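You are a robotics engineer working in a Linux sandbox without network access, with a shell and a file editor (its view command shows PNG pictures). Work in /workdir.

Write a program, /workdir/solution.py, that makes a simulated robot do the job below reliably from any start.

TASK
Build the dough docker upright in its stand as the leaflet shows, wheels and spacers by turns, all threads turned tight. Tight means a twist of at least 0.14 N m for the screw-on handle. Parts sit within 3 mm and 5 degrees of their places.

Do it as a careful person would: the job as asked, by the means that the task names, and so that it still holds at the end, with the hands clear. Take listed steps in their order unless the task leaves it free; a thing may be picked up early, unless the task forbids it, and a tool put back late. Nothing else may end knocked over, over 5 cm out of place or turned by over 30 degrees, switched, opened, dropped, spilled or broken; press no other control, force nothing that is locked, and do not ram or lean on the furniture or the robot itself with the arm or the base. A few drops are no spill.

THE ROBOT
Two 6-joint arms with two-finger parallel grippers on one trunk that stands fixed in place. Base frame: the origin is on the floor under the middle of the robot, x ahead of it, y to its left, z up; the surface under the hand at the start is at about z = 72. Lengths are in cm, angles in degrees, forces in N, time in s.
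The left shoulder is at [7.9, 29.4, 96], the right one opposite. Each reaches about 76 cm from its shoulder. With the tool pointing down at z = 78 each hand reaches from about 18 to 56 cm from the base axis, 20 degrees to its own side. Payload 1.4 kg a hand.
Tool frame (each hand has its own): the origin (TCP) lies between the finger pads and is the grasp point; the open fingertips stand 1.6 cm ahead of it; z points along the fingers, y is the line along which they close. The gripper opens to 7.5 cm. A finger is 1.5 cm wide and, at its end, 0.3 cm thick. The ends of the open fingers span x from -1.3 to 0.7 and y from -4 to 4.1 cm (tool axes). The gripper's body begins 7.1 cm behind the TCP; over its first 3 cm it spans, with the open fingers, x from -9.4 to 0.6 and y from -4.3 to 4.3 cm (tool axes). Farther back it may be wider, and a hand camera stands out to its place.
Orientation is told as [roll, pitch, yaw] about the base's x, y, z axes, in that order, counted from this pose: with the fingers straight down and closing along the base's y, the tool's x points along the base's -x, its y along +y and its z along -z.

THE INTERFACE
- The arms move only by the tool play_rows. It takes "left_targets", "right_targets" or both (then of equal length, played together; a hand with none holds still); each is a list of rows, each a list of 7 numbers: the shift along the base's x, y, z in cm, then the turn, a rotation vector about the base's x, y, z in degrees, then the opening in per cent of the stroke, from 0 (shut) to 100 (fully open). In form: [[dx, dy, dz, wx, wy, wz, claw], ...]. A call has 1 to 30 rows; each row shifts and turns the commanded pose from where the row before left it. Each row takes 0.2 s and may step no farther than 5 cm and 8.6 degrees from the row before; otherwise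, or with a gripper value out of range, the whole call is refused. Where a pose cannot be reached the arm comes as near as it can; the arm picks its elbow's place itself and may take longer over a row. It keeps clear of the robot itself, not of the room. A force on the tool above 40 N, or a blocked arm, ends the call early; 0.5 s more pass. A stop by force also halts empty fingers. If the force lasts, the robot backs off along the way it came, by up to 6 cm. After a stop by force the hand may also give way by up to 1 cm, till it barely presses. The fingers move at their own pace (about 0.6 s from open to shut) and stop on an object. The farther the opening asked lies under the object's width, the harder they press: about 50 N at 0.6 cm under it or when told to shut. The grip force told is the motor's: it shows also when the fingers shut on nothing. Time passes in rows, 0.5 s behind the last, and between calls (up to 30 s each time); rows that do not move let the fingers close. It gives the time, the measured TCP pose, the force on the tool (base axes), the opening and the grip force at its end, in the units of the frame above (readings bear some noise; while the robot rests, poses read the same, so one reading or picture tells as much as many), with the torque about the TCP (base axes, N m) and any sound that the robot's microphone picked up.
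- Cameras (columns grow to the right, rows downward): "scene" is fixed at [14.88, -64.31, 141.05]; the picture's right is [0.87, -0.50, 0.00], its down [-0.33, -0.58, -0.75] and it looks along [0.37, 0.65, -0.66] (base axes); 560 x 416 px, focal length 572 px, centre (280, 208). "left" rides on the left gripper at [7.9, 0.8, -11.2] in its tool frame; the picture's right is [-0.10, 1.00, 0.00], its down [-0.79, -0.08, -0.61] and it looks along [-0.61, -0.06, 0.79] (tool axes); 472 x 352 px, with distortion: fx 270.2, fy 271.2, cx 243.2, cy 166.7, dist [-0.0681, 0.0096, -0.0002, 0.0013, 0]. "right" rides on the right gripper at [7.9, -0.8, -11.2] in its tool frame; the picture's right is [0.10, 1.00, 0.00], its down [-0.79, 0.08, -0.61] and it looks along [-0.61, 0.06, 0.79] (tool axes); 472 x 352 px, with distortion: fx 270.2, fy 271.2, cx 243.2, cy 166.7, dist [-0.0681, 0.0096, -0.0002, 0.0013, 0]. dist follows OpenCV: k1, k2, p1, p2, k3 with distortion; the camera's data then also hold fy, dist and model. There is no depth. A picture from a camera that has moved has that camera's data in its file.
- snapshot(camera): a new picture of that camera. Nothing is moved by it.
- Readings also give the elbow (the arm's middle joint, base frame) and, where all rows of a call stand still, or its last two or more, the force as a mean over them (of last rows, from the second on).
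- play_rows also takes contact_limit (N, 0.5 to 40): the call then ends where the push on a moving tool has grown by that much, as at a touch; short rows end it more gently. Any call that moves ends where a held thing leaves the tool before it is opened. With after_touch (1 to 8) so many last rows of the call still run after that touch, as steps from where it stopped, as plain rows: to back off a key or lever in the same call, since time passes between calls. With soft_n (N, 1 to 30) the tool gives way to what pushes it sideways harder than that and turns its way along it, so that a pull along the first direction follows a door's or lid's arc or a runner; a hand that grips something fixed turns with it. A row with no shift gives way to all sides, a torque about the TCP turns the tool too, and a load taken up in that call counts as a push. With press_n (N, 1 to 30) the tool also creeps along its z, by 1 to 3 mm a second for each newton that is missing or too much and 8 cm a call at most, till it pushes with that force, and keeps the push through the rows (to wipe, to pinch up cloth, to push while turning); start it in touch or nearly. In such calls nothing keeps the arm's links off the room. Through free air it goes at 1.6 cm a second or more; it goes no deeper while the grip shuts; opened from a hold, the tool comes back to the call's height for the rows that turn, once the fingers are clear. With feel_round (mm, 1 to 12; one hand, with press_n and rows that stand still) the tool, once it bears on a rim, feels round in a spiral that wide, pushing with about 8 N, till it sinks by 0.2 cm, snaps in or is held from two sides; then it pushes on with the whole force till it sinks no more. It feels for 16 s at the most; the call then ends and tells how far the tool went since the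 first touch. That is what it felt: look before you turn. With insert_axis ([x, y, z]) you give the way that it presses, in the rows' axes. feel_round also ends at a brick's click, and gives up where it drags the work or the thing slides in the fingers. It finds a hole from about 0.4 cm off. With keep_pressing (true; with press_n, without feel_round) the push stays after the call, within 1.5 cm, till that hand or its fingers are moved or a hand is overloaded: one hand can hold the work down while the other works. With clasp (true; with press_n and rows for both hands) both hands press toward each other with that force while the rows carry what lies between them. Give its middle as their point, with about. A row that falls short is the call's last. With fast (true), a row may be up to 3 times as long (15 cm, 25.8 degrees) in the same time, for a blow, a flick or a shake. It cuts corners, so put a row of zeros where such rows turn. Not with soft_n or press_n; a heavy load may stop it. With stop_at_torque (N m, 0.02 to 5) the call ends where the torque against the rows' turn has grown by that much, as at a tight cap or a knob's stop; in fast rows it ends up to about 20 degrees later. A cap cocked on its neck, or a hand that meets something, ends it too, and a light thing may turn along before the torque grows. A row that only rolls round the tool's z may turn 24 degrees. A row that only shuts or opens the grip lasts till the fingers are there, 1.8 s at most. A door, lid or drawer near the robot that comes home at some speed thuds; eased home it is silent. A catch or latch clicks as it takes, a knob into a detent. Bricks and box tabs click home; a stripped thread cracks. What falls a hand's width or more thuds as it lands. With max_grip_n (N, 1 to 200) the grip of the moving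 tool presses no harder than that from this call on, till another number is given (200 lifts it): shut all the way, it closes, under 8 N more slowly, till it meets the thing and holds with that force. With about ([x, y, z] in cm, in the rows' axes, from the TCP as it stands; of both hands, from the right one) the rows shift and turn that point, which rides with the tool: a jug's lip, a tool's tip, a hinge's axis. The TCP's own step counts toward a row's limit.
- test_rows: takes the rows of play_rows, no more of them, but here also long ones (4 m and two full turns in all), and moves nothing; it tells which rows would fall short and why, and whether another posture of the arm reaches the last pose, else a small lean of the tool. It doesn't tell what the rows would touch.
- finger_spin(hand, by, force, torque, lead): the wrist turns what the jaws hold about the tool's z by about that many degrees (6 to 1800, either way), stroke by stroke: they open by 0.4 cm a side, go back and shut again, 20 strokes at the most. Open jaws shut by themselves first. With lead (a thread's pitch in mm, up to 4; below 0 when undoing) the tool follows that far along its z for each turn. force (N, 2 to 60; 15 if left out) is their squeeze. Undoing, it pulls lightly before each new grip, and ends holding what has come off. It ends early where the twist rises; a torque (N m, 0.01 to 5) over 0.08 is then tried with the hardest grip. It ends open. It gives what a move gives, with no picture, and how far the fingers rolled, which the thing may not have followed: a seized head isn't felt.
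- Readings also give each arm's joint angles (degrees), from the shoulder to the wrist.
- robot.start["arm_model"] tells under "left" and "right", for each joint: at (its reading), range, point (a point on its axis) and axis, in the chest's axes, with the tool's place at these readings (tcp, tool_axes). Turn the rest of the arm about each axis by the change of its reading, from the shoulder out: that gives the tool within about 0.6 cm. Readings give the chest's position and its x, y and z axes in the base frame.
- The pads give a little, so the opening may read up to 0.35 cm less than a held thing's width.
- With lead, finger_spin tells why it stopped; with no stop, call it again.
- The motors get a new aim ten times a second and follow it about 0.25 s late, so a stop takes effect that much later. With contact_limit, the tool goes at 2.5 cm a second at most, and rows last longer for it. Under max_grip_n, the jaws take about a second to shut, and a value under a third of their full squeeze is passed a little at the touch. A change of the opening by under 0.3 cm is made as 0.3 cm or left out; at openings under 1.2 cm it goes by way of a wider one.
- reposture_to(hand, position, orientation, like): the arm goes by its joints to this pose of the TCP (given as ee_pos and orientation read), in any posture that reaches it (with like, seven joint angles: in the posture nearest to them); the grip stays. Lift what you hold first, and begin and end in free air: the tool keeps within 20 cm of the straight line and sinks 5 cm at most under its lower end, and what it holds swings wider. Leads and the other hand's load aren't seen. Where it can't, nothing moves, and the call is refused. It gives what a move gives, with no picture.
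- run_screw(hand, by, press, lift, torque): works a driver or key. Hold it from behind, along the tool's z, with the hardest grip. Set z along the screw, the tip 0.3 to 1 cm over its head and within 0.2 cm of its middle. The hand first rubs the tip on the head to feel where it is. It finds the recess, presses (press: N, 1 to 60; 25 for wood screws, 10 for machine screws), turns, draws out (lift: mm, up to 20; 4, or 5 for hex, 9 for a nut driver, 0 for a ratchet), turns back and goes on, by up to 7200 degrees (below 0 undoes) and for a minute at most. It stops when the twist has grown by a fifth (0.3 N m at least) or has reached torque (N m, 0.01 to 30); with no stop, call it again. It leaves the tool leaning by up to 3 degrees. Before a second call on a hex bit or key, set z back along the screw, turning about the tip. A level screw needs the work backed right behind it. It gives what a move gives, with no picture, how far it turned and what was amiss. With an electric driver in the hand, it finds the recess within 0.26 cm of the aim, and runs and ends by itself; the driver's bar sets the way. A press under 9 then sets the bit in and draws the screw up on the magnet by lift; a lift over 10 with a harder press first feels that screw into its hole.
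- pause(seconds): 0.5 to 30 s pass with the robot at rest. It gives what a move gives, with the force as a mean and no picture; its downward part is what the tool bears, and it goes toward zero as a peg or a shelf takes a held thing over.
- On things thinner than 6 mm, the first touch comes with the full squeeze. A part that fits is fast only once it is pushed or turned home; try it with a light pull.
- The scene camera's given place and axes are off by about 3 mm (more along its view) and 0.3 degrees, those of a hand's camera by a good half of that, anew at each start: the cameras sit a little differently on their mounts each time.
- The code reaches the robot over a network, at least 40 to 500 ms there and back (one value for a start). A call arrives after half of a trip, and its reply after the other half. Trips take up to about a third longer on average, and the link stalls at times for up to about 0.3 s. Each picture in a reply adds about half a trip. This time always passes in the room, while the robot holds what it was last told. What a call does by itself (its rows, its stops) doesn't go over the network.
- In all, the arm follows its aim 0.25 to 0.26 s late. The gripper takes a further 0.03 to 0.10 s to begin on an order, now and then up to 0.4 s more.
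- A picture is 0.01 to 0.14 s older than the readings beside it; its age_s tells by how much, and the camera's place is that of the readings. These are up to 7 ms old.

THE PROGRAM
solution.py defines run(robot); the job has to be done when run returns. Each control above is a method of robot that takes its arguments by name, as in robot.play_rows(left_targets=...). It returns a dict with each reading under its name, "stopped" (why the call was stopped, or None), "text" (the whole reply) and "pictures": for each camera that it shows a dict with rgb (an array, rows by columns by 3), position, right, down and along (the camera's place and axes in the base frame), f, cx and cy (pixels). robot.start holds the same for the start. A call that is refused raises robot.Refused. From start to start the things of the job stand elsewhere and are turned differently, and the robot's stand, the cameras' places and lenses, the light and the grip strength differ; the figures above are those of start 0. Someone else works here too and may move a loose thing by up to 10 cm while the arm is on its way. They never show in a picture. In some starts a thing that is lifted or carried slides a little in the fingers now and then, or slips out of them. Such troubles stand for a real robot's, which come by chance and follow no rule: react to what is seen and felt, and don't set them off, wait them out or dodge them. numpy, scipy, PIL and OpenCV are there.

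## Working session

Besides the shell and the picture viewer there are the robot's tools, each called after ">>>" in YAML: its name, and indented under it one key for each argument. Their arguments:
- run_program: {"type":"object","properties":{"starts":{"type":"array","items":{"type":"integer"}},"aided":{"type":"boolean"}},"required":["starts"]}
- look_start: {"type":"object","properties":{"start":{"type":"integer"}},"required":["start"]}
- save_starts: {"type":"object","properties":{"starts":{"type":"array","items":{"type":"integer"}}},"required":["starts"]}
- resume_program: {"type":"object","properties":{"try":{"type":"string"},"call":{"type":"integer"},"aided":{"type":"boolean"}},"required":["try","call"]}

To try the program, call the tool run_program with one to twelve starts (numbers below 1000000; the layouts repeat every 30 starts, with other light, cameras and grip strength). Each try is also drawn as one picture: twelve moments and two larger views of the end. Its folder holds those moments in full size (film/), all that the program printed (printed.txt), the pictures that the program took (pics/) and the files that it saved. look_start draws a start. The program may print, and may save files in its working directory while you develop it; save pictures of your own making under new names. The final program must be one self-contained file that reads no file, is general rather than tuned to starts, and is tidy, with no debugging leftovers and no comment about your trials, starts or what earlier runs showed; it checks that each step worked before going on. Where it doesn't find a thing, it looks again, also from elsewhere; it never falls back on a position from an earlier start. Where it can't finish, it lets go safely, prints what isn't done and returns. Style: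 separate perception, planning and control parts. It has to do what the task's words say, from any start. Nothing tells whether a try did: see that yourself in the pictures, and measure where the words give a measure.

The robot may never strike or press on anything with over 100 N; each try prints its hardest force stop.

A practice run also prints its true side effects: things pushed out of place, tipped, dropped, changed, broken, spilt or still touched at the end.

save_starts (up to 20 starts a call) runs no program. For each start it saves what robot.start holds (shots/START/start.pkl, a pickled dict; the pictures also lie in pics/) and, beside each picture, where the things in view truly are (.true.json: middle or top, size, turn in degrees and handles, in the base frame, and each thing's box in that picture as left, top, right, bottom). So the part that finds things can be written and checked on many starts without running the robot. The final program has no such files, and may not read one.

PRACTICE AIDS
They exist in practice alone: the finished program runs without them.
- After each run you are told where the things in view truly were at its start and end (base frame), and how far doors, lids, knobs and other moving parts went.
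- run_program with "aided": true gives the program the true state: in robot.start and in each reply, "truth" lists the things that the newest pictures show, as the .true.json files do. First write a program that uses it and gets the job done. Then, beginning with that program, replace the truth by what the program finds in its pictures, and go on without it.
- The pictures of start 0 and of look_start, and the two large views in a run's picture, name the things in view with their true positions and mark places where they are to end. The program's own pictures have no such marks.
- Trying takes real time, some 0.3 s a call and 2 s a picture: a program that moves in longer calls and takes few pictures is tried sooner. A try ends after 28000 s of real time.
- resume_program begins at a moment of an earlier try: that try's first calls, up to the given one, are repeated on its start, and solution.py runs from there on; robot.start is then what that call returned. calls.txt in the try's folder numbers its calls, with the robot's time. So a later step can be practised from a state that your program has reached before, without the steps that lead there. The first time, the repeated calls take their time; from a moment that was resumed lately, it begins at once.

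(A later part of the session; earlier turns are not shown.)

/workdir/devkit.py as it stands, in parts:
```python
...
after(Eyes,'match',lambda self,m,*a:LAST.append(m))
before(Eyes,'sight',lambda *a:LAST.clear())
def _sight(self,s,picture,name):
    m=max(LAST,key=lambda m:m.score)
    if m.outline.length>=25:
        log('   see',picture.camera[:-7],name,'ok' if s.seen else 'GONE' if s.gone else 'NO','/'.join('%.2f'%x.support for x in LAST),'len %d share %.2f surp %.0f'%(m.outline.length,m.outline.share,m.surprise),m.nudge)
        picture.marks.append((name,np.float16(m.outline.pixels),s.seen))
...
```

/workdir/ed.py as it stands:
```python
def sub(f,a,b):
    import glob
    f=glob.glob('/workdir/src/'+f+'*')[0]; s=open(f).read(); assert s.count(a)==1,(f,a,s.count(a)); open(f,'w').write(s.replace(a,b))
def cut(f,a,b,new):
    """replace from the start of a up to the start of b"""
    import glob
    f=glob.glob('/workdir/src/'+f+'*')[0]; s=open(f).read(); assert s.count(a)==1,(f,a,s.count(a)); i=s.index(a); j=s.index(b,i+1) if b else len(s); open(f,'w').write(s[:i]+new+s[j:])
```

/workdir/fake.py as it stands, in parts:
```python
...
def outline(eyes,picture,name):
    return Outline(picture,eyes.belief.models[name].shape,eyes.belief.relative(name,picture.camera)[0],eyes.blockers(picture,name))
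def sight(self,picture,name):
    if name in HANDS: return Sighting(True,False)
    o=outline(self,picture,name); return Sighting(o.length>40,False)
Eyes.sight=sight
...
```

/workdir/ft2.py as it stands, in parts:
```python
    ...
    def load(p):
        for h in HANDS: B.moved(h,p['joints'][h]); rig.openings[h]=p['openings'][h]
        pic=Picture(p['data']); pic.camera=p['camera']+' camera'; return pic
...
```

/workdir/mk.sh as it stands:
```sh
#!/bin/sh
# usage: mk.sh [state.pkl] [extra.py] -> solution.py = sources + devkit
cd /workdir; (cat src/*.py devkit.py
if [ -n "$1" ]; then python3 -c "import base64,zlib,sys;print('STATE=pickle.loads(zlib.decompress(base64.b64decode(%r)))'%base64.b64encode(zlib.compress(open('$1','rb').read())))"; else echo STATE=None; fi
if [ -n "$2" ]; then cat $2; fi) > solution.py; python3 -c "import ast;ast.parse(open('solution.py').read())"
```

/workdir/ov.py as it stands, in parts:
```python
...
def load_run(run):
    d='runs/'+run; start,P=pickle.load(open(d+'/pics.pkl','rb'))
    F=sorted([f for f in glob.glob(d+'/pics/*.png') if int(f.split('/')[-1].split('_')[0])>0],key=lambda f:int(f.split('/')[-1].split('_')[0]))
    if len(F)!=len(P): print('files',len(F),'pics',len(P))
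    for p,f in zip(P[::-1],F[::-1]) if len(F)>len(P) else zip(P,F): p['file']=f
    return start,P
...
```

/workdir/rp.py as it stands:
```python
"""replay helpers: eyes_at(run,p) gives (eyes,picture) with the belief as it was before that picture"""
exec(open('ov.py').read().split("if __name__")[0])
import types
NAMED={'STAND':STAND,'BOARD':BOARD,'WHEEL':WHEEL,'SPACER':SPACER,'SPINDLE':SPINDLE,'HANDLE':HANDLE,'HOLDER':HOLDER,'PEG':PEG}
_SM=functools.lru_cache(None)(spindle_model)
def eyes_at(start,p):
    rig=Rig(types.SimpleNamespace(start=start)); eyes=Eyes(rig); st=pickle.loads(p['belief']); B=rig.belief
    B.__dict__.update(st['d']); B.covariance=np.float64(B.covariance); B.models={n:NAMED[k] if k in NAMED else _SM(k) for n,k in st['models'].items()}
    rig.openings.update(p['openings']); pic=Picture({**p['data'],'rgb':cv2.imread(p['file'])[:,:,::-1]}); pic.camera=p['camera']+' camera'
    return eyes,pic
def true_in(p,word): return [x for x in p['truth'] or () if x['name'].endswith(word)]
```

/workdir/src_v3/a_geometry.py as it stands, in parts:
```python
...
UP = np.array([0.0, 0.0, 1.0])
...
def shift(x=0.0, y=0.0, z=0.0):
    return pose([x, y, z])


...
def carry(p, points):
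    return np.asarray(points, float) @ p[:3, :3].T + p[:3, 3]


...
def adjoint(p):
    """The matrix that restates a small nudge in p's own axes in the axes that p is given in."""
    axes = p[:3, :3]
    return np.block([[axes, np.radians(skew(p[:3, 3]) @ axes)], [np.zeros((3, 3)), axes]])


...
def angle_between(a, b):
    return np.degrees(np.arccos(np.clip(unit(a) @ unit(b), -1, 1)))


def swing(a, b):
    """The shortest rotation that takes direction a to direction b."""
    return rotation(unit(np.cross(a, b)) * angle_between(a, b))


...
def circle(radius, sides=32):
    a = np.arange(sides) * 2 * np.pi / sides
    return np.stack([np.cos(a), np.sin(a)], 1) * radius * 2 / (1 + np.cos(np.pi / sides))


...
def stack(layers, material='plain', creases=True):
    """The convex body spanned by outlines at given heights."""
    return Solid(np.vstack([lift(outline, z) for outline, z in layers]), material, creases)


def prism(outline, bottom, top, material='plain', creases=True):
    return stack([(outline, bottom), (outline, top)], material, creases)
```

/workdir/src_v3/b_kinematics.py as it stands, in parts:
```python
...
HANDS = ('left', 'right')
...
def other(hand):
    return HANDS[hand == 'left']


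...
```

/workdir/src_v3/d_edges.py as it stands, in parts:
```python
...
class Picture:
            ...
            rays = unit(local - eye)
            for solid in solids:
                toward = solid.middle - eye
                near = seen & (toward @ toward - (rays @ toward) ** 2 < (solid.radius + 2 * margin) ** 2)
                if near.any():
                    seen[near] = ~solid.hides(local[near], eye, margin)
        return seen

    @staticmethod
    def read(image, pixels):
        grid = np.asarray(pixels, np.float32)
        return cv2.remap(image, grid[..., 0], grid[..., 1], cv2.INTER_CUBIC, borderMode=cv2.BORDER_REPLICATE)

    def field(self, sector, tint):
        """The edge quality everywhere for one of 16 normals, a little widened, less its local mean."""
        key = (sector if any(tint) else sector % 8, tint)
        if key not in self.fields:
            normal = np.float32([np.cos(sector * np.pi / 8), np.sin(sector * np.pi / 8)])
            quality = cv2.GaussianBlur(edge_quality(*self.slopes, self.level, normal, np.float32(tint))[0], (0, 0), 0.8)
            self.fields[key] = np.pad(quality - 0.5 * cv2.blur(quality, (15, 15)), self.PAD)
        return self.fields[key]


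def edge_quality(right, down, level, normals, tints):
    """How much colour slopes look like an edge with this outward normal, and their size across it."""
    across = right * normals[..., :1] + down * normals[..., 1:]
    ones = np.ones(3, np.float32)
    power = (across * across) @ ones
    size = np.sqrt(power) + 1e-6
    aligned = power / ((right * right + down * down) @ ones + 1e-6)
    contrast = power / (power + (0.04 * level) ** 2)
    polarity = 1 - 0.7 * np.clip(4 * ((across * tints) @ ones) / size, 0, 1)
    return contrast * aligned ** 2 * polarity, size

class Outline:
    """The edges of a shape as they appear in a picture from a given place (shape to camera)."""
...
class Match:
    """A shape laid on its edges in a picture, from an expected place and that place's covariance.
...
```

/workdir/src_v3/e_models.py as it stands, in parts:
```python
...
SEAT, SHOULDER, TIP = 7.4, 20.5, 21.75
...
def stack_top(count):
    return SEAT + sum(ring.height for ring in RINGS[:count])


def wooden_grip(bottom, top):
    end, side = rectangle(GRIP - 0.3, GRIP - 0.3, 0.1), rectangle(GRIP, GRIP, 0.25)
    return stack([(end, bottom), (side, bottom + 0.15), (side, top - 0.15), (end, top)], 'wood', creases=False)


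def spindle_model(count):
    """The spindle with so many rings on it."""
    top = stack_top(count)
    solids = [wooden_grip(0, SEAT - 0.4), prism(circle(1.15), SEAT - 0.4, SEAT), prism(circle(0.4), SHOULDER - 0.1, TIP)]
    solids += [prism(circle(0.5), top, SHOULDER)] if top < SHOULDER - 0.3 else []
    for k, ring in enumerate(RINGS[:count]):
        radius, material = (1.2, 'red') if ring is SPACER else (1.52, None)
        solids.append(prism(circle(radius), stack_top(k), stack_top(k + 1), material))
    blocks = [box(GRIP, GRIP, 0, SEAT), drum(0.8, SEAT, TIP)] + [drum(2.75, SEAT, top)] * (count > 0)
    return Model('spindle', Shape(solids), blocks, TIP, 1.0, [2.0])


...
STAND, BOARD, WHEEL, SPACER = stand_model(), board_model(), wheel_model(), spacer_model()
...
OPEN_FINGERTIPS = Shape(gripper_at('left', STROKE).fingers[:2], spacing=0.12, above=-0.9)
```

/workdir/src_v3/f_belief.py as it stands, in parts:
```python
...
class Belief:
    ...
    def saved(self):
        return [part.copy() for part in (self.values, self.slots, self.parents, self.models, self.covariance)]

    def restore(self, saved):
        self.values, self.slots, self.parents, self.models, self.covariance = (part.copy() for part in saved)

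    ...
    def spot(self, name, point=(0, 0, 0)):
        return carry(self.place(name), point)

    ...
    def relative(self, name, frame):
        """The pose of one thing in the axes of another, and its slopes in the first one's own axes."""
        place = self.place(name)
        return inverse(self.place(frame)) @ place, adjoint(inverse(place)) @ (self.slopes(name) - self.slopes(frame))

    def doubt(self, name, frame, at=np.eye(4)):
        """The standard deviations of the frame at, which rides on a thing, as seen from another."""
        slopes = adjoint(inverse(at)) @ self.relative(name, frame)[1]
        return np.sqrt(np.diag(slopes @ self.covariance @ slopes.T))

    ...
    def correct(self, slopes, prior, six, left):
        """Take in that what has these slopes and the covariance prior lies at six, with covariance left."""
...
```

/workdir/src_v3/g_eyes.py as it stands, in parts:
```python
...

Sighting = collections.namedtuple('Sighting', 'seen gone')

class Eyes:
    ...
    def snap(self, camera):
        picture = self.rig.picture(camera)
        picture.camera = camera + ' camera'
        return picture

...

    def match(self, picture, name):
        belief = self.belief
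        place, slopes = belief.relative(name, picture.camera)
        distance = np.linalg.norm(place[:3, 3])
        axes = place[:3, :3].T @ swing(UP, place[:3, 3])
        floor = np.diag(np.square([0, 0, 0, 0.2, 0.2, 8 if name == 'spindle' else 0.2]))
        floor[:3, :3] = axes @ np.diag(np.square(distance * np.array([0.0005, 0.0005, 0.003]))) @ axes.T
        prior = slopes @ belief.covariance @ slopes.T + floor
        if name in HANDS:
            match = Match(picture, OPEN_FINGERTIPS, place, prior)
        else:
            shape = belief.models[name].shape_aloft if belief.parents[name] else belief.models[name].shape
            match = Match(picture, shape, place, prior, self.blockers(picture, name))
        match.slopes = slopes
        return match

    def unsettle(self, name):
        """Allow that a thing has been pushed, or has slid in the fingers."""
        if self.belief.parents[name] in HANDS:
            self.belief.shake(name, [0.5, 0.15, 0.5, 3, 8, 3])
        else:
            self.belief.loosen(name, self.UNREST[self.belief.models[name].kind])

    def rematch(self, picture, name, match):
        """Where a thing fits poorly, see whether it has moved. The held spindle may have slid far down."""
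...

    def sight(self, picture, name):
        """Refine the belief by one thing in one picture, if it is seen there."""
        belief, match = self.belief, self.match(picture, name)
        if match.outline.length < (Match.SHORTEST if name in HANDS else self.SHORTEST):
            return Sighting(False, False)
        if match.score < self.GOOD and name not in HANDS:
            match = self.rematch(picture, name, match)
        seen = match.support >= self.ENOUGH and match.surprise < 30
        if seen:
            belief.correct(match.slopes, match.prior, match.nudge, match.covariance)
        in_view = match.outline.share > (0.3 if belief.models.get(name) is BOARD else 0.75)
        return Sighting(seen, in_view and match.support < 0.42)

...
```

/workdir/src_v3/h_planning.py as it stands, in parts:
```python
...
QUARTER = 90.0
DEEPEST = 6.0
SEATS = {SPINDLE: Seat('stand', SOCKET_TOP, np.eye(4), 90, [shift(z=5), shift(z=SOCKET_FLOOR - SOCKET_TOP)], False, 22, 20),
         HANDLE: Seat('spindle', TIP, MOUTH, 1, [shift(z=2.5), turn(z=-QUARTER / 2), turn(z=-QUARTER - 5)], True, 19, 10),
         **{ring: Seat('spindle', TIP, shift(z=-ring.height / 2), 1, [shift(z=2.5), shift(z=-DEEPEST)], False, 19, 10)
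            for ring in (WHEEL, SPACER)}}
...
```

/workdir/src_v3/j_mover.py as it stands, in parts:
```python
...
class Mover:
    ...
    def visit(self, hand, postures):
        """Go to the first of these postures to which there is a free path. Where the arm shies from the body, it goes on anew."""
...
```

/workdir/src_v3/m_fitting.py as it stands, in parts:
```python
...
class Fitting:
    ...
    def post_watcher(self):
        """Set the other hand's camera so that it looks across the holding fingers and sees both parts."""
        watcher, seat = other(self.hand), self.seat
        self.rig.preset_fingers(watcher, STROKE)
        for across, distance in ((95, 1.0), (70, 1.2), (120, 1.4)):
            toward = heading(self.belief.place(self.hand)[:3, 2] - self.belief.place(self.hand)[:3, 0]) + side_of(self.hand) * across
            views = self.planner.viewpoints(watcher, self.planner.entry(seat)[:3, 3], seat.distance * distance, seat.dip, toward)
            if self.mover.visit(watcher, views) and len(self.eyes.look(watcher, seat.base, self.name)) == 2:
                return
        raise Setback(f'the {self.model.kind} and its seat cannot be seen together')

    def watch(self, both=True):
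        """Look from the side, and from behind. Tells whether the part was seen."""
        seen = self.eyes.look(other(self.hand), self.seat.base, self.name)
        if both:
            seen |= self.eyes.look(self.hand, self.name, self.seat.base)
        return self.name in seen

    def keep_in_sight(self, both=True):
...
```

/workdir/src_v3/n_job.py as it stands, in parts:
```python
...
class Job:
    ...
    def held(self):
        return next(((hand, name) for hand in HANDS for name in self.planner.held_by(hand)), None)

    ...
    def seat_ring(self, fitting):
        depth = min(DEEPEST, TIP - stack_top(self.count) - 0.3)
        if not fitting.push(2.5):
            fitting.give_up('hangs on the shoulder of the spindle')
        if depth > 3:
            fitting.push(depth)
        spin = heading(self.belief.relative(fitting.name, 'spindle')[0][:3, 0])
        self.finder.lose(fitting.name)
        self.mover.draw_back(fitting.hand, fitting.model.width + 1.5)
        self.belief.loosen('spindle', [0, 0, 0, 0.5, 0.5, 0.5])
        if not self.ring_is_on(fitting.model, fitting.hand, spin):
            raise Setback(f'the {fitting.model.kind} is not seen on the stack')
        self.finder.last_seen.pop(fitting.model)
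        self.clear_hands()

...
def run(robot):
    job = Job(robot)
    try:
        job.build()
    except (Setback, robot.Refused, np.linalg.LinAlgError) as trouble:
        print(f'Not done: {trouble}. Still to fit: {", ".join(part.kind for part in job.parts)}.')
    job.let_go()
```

```bash
cd /workdir && cat > e1.py <<'E'
from ed import *
sub('e',"""    solids = [wooden_grip(0, SEAT - 0.4), prism(circle(1.15), SEAT - 0.4, SEAT), prism(circle(0.4), SHOULDER - 0.1, TIP)]
""","""    thread = stack([(circle(0.375), SHOULDER - 0.1), (circle(0.375), TIP - 0.07), (circle(0.29), TIP + 0.07)], 'plain', creases=False)
    solids = [wooden_grip(0, SEAT - 0.4), prism(circle(1.15), SEAT - 0.4, SEAT), thread]
""")
cut('g_eyes',"    def match(self, picture, name):","    def unsettle(self, name):",'''    @staticmethod
    def flaws(outline, place, spin):
        """The covariance by which a thing may seem to lie off its place, as neither shapes nor pictures are exact."""
        middle, size = (outline.points.mean(0), np.linalg.norm(outline.pixels.std(0))) if outline.length else (np.zeros(3), 0)
        sight = carry(place, middle)
        axes = place[:3, :3].T @ swing(UP, sight)
        spread = np.linalg.norm(sight) * np.array([0.001, 0.001, max(0.003, 0.15 / (size + 1))])
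        flaws = np.diag(np.square([0, 0, 0, 0.2, 0.2, 0.2]))
        flaws[:3, :3] = axes @ np.diag(np.square(spread)) @ axes.T
        return adjoint(shift(*middle)) @ flaws @ adjoint(shift(*middle)).T + np.diag(np.square([0, 0, 0, 0, 0, spin]))

    def match(self, picture, name):
        belief = self.belief
        place, slopes = belief.relative(name, picture.camera)
        if name in HANDS:
            shape, blockers = OPEN_FINGERTIPS, ()
        else:
            model, blockers = belief.models[name], self.blockers(picture, name)
            shape = model.shape_aloft if belief.parents[name] else model.shape
        flaws = self.flaws(Outline(picture, shape, place, blockers), place, 8 * (name == 'spindle'))
        match = Match(picture, shape, place, slopes @ belief.covariance @ slopes.T + flaws, blockers)
        match.slopes = slopes
        return match

''')
cut('g_eyes',"    def sight(self, picture, name):",None,'''    def sight(self, picture, name, settled=False):
        """Refine the belief by one thing in one picture, if it is seen there."""
        belief = self.belief
        match = first = self.match(picture, name)
        if match.outline.length < (Match.SHORTEST if name in HANDS else self.SHORTEST):
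            return Sighting(False, False, False)
        if match.score < self.GOOD and name not in HANDS and not settled:
            match = self.rematch(picture, name, match)
        seen = match.support >= self.ENOUGH and match.surprise < 30
        if seen:
            belief.correct(match.slopes, match.prior, match.nudge, match.covariance)
        in_view = match.outline.share > (0.3 if belief.models.get(name) is BOARD else 0.75)
        return Sighting(seen, in_view and match.support < 0.42, match is not first)

    def look(self, camera, *names):
        """Take a picture and sight these things in it. Tells which were seen."""
        picture = self.snap(camera)
        return {name for name in names if self.sight(picture, name).seen}

    def look_twice(self, cameras, *names):
        """The same from two sides. If the second picture shows that a thing has moved, the first is read anew with that in mind."""
        belief, (first, second) = self.belief, map(self.snap, cameras)
        before = belief.saved()
        seen = {name for name in names if self.sight(first, name).seen}
        sightings = {name: self.sight(second, name) for name in names}
        moved = [name for name in seen if sightings[name].moved]
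        if moved:
            belief.restore(before)
            for name in moved:
                self.unsettle(name)
            for picture, name in itertools.product((first, second), names):
                self.sight(picture, name, settled=picture is second and name in seen)
        return seen | {name for name in names if sightings[name].seen}
''')
sub('g_eyes',"'seen gone')","'seen gone moved')")
sub('m',"""        seen = self.eyes.look(other(self.hand), self.seat.base, self.name)
        if both:
            seen |= self.eyes.look(self.hand, self.name, self.seat.base)
        return self.name in seen
""","""        if both:
            return self.name in self.eyes.look_twice((other(self.hand), self.hand), self.name, self.seat.base)
        return self.name in self.eyes.look(other(self.hand), self.name, self.seat.base)
""")
E
cat ed.py; python3 e1.py; grep -n "def adjoint" -A12 src/a_geometry.py; grep -n "def stack" -A8 src/a_geometry.py
```

```text
def sub(f,a,b):
    import glob
    f=glob.glob('/workdir/src/'+f+'*')[0]; s=open(f).read(); assert s.count(a)==1,(f,a,s.count(a)); open(f,'w').write(s.replace(a,b))
def cut(f,a,b,new):
    """replace from the start of a up to the start of b"""
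    import glob
    f=glob.glob('/workdir/src/'+f+'*')[0]; s=open(f).read(); assert s.count(a)==1,(f,a,s.count(a)); i=s.index(a); j=s.index(b,i+1) if b else len(s); open(f,'w').write(s[:i]+new+s[j:])
75:def adjoint(p):
76-    """The matrix that restates a small nudge in p's own axes in the axes that p is given in."""
77-    axes = p[:3, :3]
78-    return np.block([[axes, np.radians(skew(p[:3, 3]) @ axes)], [np.zeros((3, 3)), axes]])
79-
80-
81-def square_up(matrix):
82-    u, _, v = np.linalg.svd(np.asarray(matrix, float))
83-    return u @ v
84-
85-
86-def angle_between(a, b):
87-    return np.degrees(np.arccos(np.clip(unit(a) @ unit(b), -1, 1)))
204:def stack(layers, material='plain', creases=True):
205-    """The convex body spanned by outlines at given heights."""
206-    return Solid(np.vstack([lift(outline, z) for outline, z in layers]), material, creases)
207-
208-
209-def prism(outline, bottom, top, material='plain', creases=True):
210-    return stack([(outline, bottom), (outline, top)], material, creases)
```

```bash
cd /workdir && cat > t7.py <<'E'
exec(open('rp.py').read())
def episode(run,lo,hi):
    start,P=load_run(run); P=[p for p in P if lo<=p['n']<=hi]
    eyes,_=eyes_at(start,P[0]); B=eyes.belief
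    name=[n for n in B.models if B.parents[n] in HANDS][0]; hand=B.parents[name]; seat=SEATS[B.models[name]]
    def snap(p):
        st=pickle.loads(p['belief'])
        for h in HANDS: B.moved(h,st['d']['joints'][h])
        eyes.rig.openings.update(p['openings']); return eyes_at(start,p)[1]
    k=0
    while k<len(P):
        p=P[k]
        if k+1<len(P) and P[k+1]['n']==p['n']+1 and P[k+1]['camera']==hand:
            eyes.snap=lambda c:snap(P[k+(c==hand)]); seen=eyes.look_twice((other(hand),hand),name,seat.base); k+=2
        else:
            eyes.snap=lambda c:snap(p); seen=eyes.look(p['camera'],name,seat.base); k+=1
        off=B.spot(name)-B.spot('spindle',[0,0,TIP])
        th=min(true_in(p,B.models[name].kind),key=lambda x:np.linalg.norm(x['centre']-B.spot(name)))['centre']; sp=np.array(true_in(p,'spindle')[0]['centre']); sd=np.array((true_in(p,'stand') or [dict(centre=sp)])[0]['centre'])
        print(p['n'],len(seen),'believed',off,'true',th-sp-[0,0,10.85],B.doubt(name,seat.base,seat.foot)[:3])
episode('024_start36',523,600)
E
python3 t7.py
```

```text
523 2 believed [0.03 0.33 6.45] true [0.1  0.3  6.25] [0.09 0.13 0.05]
529 2 believed [0.18 0.02 3.87] true [0.1  0.   3.75] [0.04 0.02 0.02]
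533 2 believed [ 0.26 -0.1   4.  ] true [ 0.3  -0.1   3.95] [0.04 0.02 0.02]
539 2 believed [ 0.24 -0.16  3.88] true [ 0.2  -0.1   3.75] [0.04 0.02 0.02]
545 2 believed [ 0.3  -0.25  3.89] true [ 0.3  -0.2   3.85] [0.03 0.02 0.02]
549 2 believed [ 0.3  -0.23  4.03] true [ 0.3  -0.2   3.95] [0.03 0.02 0.02]
555 2 believed [ 0.28 -0.18  4.23] true [ 0.3  -0.2   4.15] [0.03 0.02 0.02]
559 2 believed [ 0.25 -0.14  4.01] true [ 0.3  -0.1   3.95] [0.03 0.02 0.02]
562 2 believed [ 0.36 -0.27  3.77] true [0.3  0.   3.75] [0.05 0.02 0.02]
565 2 believed [0.6  0.05 4.6 ] true [0.7  0.   4.45] [0.05 0.02 0.02]
572 2 believed [0.32 0.95 3.97] true [0.4  0.9  3.85] [0.04 0.03 0.02]
577 2 believed [0.44 1.64 3.87] true [0.5  1.6  3.75] [0.04 0.05 0.02]
582 2 believed [1.04 0.36 3.85] true [1.   0.3  3.75] [0.04 0.02 0.02]
587 2 believed [0.45 1.07 3.74] true [0.5  1.1  3.65] [0.03 0.03 0.02]
592 2 believed [0.28 0.54 3.87] true [0.3  0.6  3.75] [0.03 0.02 0.02]
598 2 believed [0.29 0.39 3.9 ] true [0.3  0.4  3.85] [0.03 0.02 0.02]
```

```bash
cd /workdir && cat > slides.py <<'E'
"""slides.py run... : changes of held things in the hand, between pictures"""
exec(open('ov.py').read().split("if __name__")[0])
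for d in [d for a in sys.argv[1:] for d in sorted(glob.glob(f'runs/{a}'))]:
    start,P=pickle.load(open(d+'/pics.pkl','rb')); last={}; out=[]
    for p in P:
        st=pickle.loads(p['belief']); held={n:st['d']['values'][n] for n in st['models'] if st['d']['parents'][n] in HANDS}
        for n,v in held.items():
            if n in last:
                dv=np.linalg.norm(v[:3,3]-last[n][:3,3]); ax=0 if n=='handle' else 2; da=angle_between(v[:3,ax],last[n][:3,ax])
                if dv>(.6 if n=='spindle' else .3) or da>5: out.append('%d %s %.1f/%.0f'%(p['n'],n,dv,da))
        last=held
    print(d,'; '.join(out)[:400])
E
python3 slides.py '021_*' '022_*' '024_*'; grep -n "" runs/022_start37/log.txt | awk '$2>=38 && $2<=46' | cut -c1-170
```

```text
runs/021_start1 
runs/021_start14 55 spindle 1.0/4; 77 spindle 0.6/2; 170 spindle 0.8/2; 299 spacer 1 0.4/1; 347 wheel 3 0.6/1; 357 wheel 3 0.6/1; 588 spacer 3 0.3/1
runs/021_start3 229 wheel 1 0.3/1; 692 wheel 0 0.4/0; 734 handle 0.4/2; 737 handle 0.4/4
runs/021_start6 
runs/022_start1 
runs/022_start32 
runs/022_start35 
runs/022_start37 46 spindle 2.7/11; 52 spindle 0.7/3; 54 spindle 2.1/3; 58 spindle 1.0/3; 62 spindle 1.0/3; 64 spindle 0.7/2
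runs/022_start40 
runs/022_start6 
runs/024_start35 777 handle 0.4/1
runs/024_start36 417 spacer 3 0.3/1; 624 handle 0.3/6; 1223 handle 0.2/7; 1229 handle 0.3/10; 1235 handle 0.1/7
runs/024_start37 
runs/024_start43 486 wheel 1 0.4/0; 543 handle 0.3/1; 731 handle 0.3/1
123:  38   98.9   go straight right [ 34.56 -37.33  91.57] miss [ 0.    0.07 -0.01] F [-0.2 -0.7  1.1] Tz 0.05 w 5.0
124:  39  100.1   go trim right [ 34.4  -37.41  91.09] miss [-0.11 -0.09 -0.17] F [-2.3  0.4 -0.1] Tz 0.01 w 5.0
125:  40  101.2   go trim right [ 34.62 -37.39  91.2 ] miss [ 0.06  0.06 -0.07] F [ 2.3 -1.3 -0.3] Tz 0.02 w 5.0
126:  41  101.2    see right spindle ok 0.83 len 571 share 0.81 surp 8 [-0.1   0.07  0.18 -0.17  0.49  0.02]
127:  42  103.6   grip right True 0.89
128:  43  105.4   go straight right [ 34.6  -37.38  95.8 ] miss [-0.03  0.05 -0.3 ] F [-0.7 -1.  -4.7] Tz 0.03 w 0.86
129:  44  105.4    see right spindle ok 0.56/0.72 len 361 share 0.44 surp 7 [-2.63  0.3  -0.65  0.66 11.01 -5.53]
130:  44  105.4 HELD spindle [-0.44  0.24  0.99  1.31 11.    0.11] [-1.31  0.36 -0.51  1.71 -1.61  3.04]
131:  44  105.4 PRESENT
132:  45  110.5   go visit right [38.06 -1.67 98.27] miss [ 0.33 -1.34 -0.67] F [ 1.9 -1.8 -1.2] Tz 0.01 w 0.88
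133:  46  110.5    see right spindle NO 0.54/0.55 len 465 share 0.54 surp 4 [-0.33 -0.78  0.78 -2.27  1.92  0.8 ]
```

```bash
cd /workdir && cat > e2.py <<'E'
from ed import *
sub('n',"""        depth = min(DEEPEST, TIP - stack_top(self.count) - 0.3)
""","""        room = DEEPEST / max(-fitting.axes[2, 2], 0.8)
        depth = min(room, TIP - stack_top(self.count) - 0.3)
""")
sub('h',"DEEPEST = 6.0","DEEPEST = 6.2")
sub('h',"shift(z=-DEEPEST)]","shift(z=-DEEPEST - 0.6)]")
sub('m',"""            if self.mover.visit(watcher, views) and len(self.eyes.look(watcher, seat.base, self.name)) == 2:
                return
""","""            if self.mover.visit(watcher, views):
                picture = self.eyes.snap(watcher)
                base, part = (self.eyes.sight(picture, name) for name in (seat.base, self.name))
                if base.seen and part.seen:
                    return
                if base.gone:
                    break
""")
E
python3 e2.py && sed -i 's/Sighting(True,False)/Sighting(True,False,False)/; s/Sighting(o.length>40,False)/Sighting(o.length>40,False,False)/; s/def sight(self,picture,name):/def sight(self,picture,name,settled=False):/' fake.py && sed -i "s/before(Eyes,'sight',lambda \*a:/before(Eyes,'sight',lambda *a,**k:/; s/def _sight(self,s,picture,name):/def _sight(self,s,picture,name,**k):/" devkit.py && python3 fake.py 3 20 2>&1 | tail -12 && ./mk.sh
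```

```text
3 S17 spi:r0.5 whe:l0.0 spa:r0.0 whe:l0.1 spa:r0.0 whe:l0.1 spa:r0.1 whe:l0.2 spa:r1.0 whe:l1.1 han:l5.6 calls 332 pics 182 t 777 20s
20 S10 spi:r0.5 whe:l0.1 spa:r0.1 whe:l0.1 spa:r0.1 whe:l0.2 spa:r0.3 whe:l0.3 spa:r0.8 whe:l2.1 han:r2.0 calls 325 pics 176 t 747 15s
```

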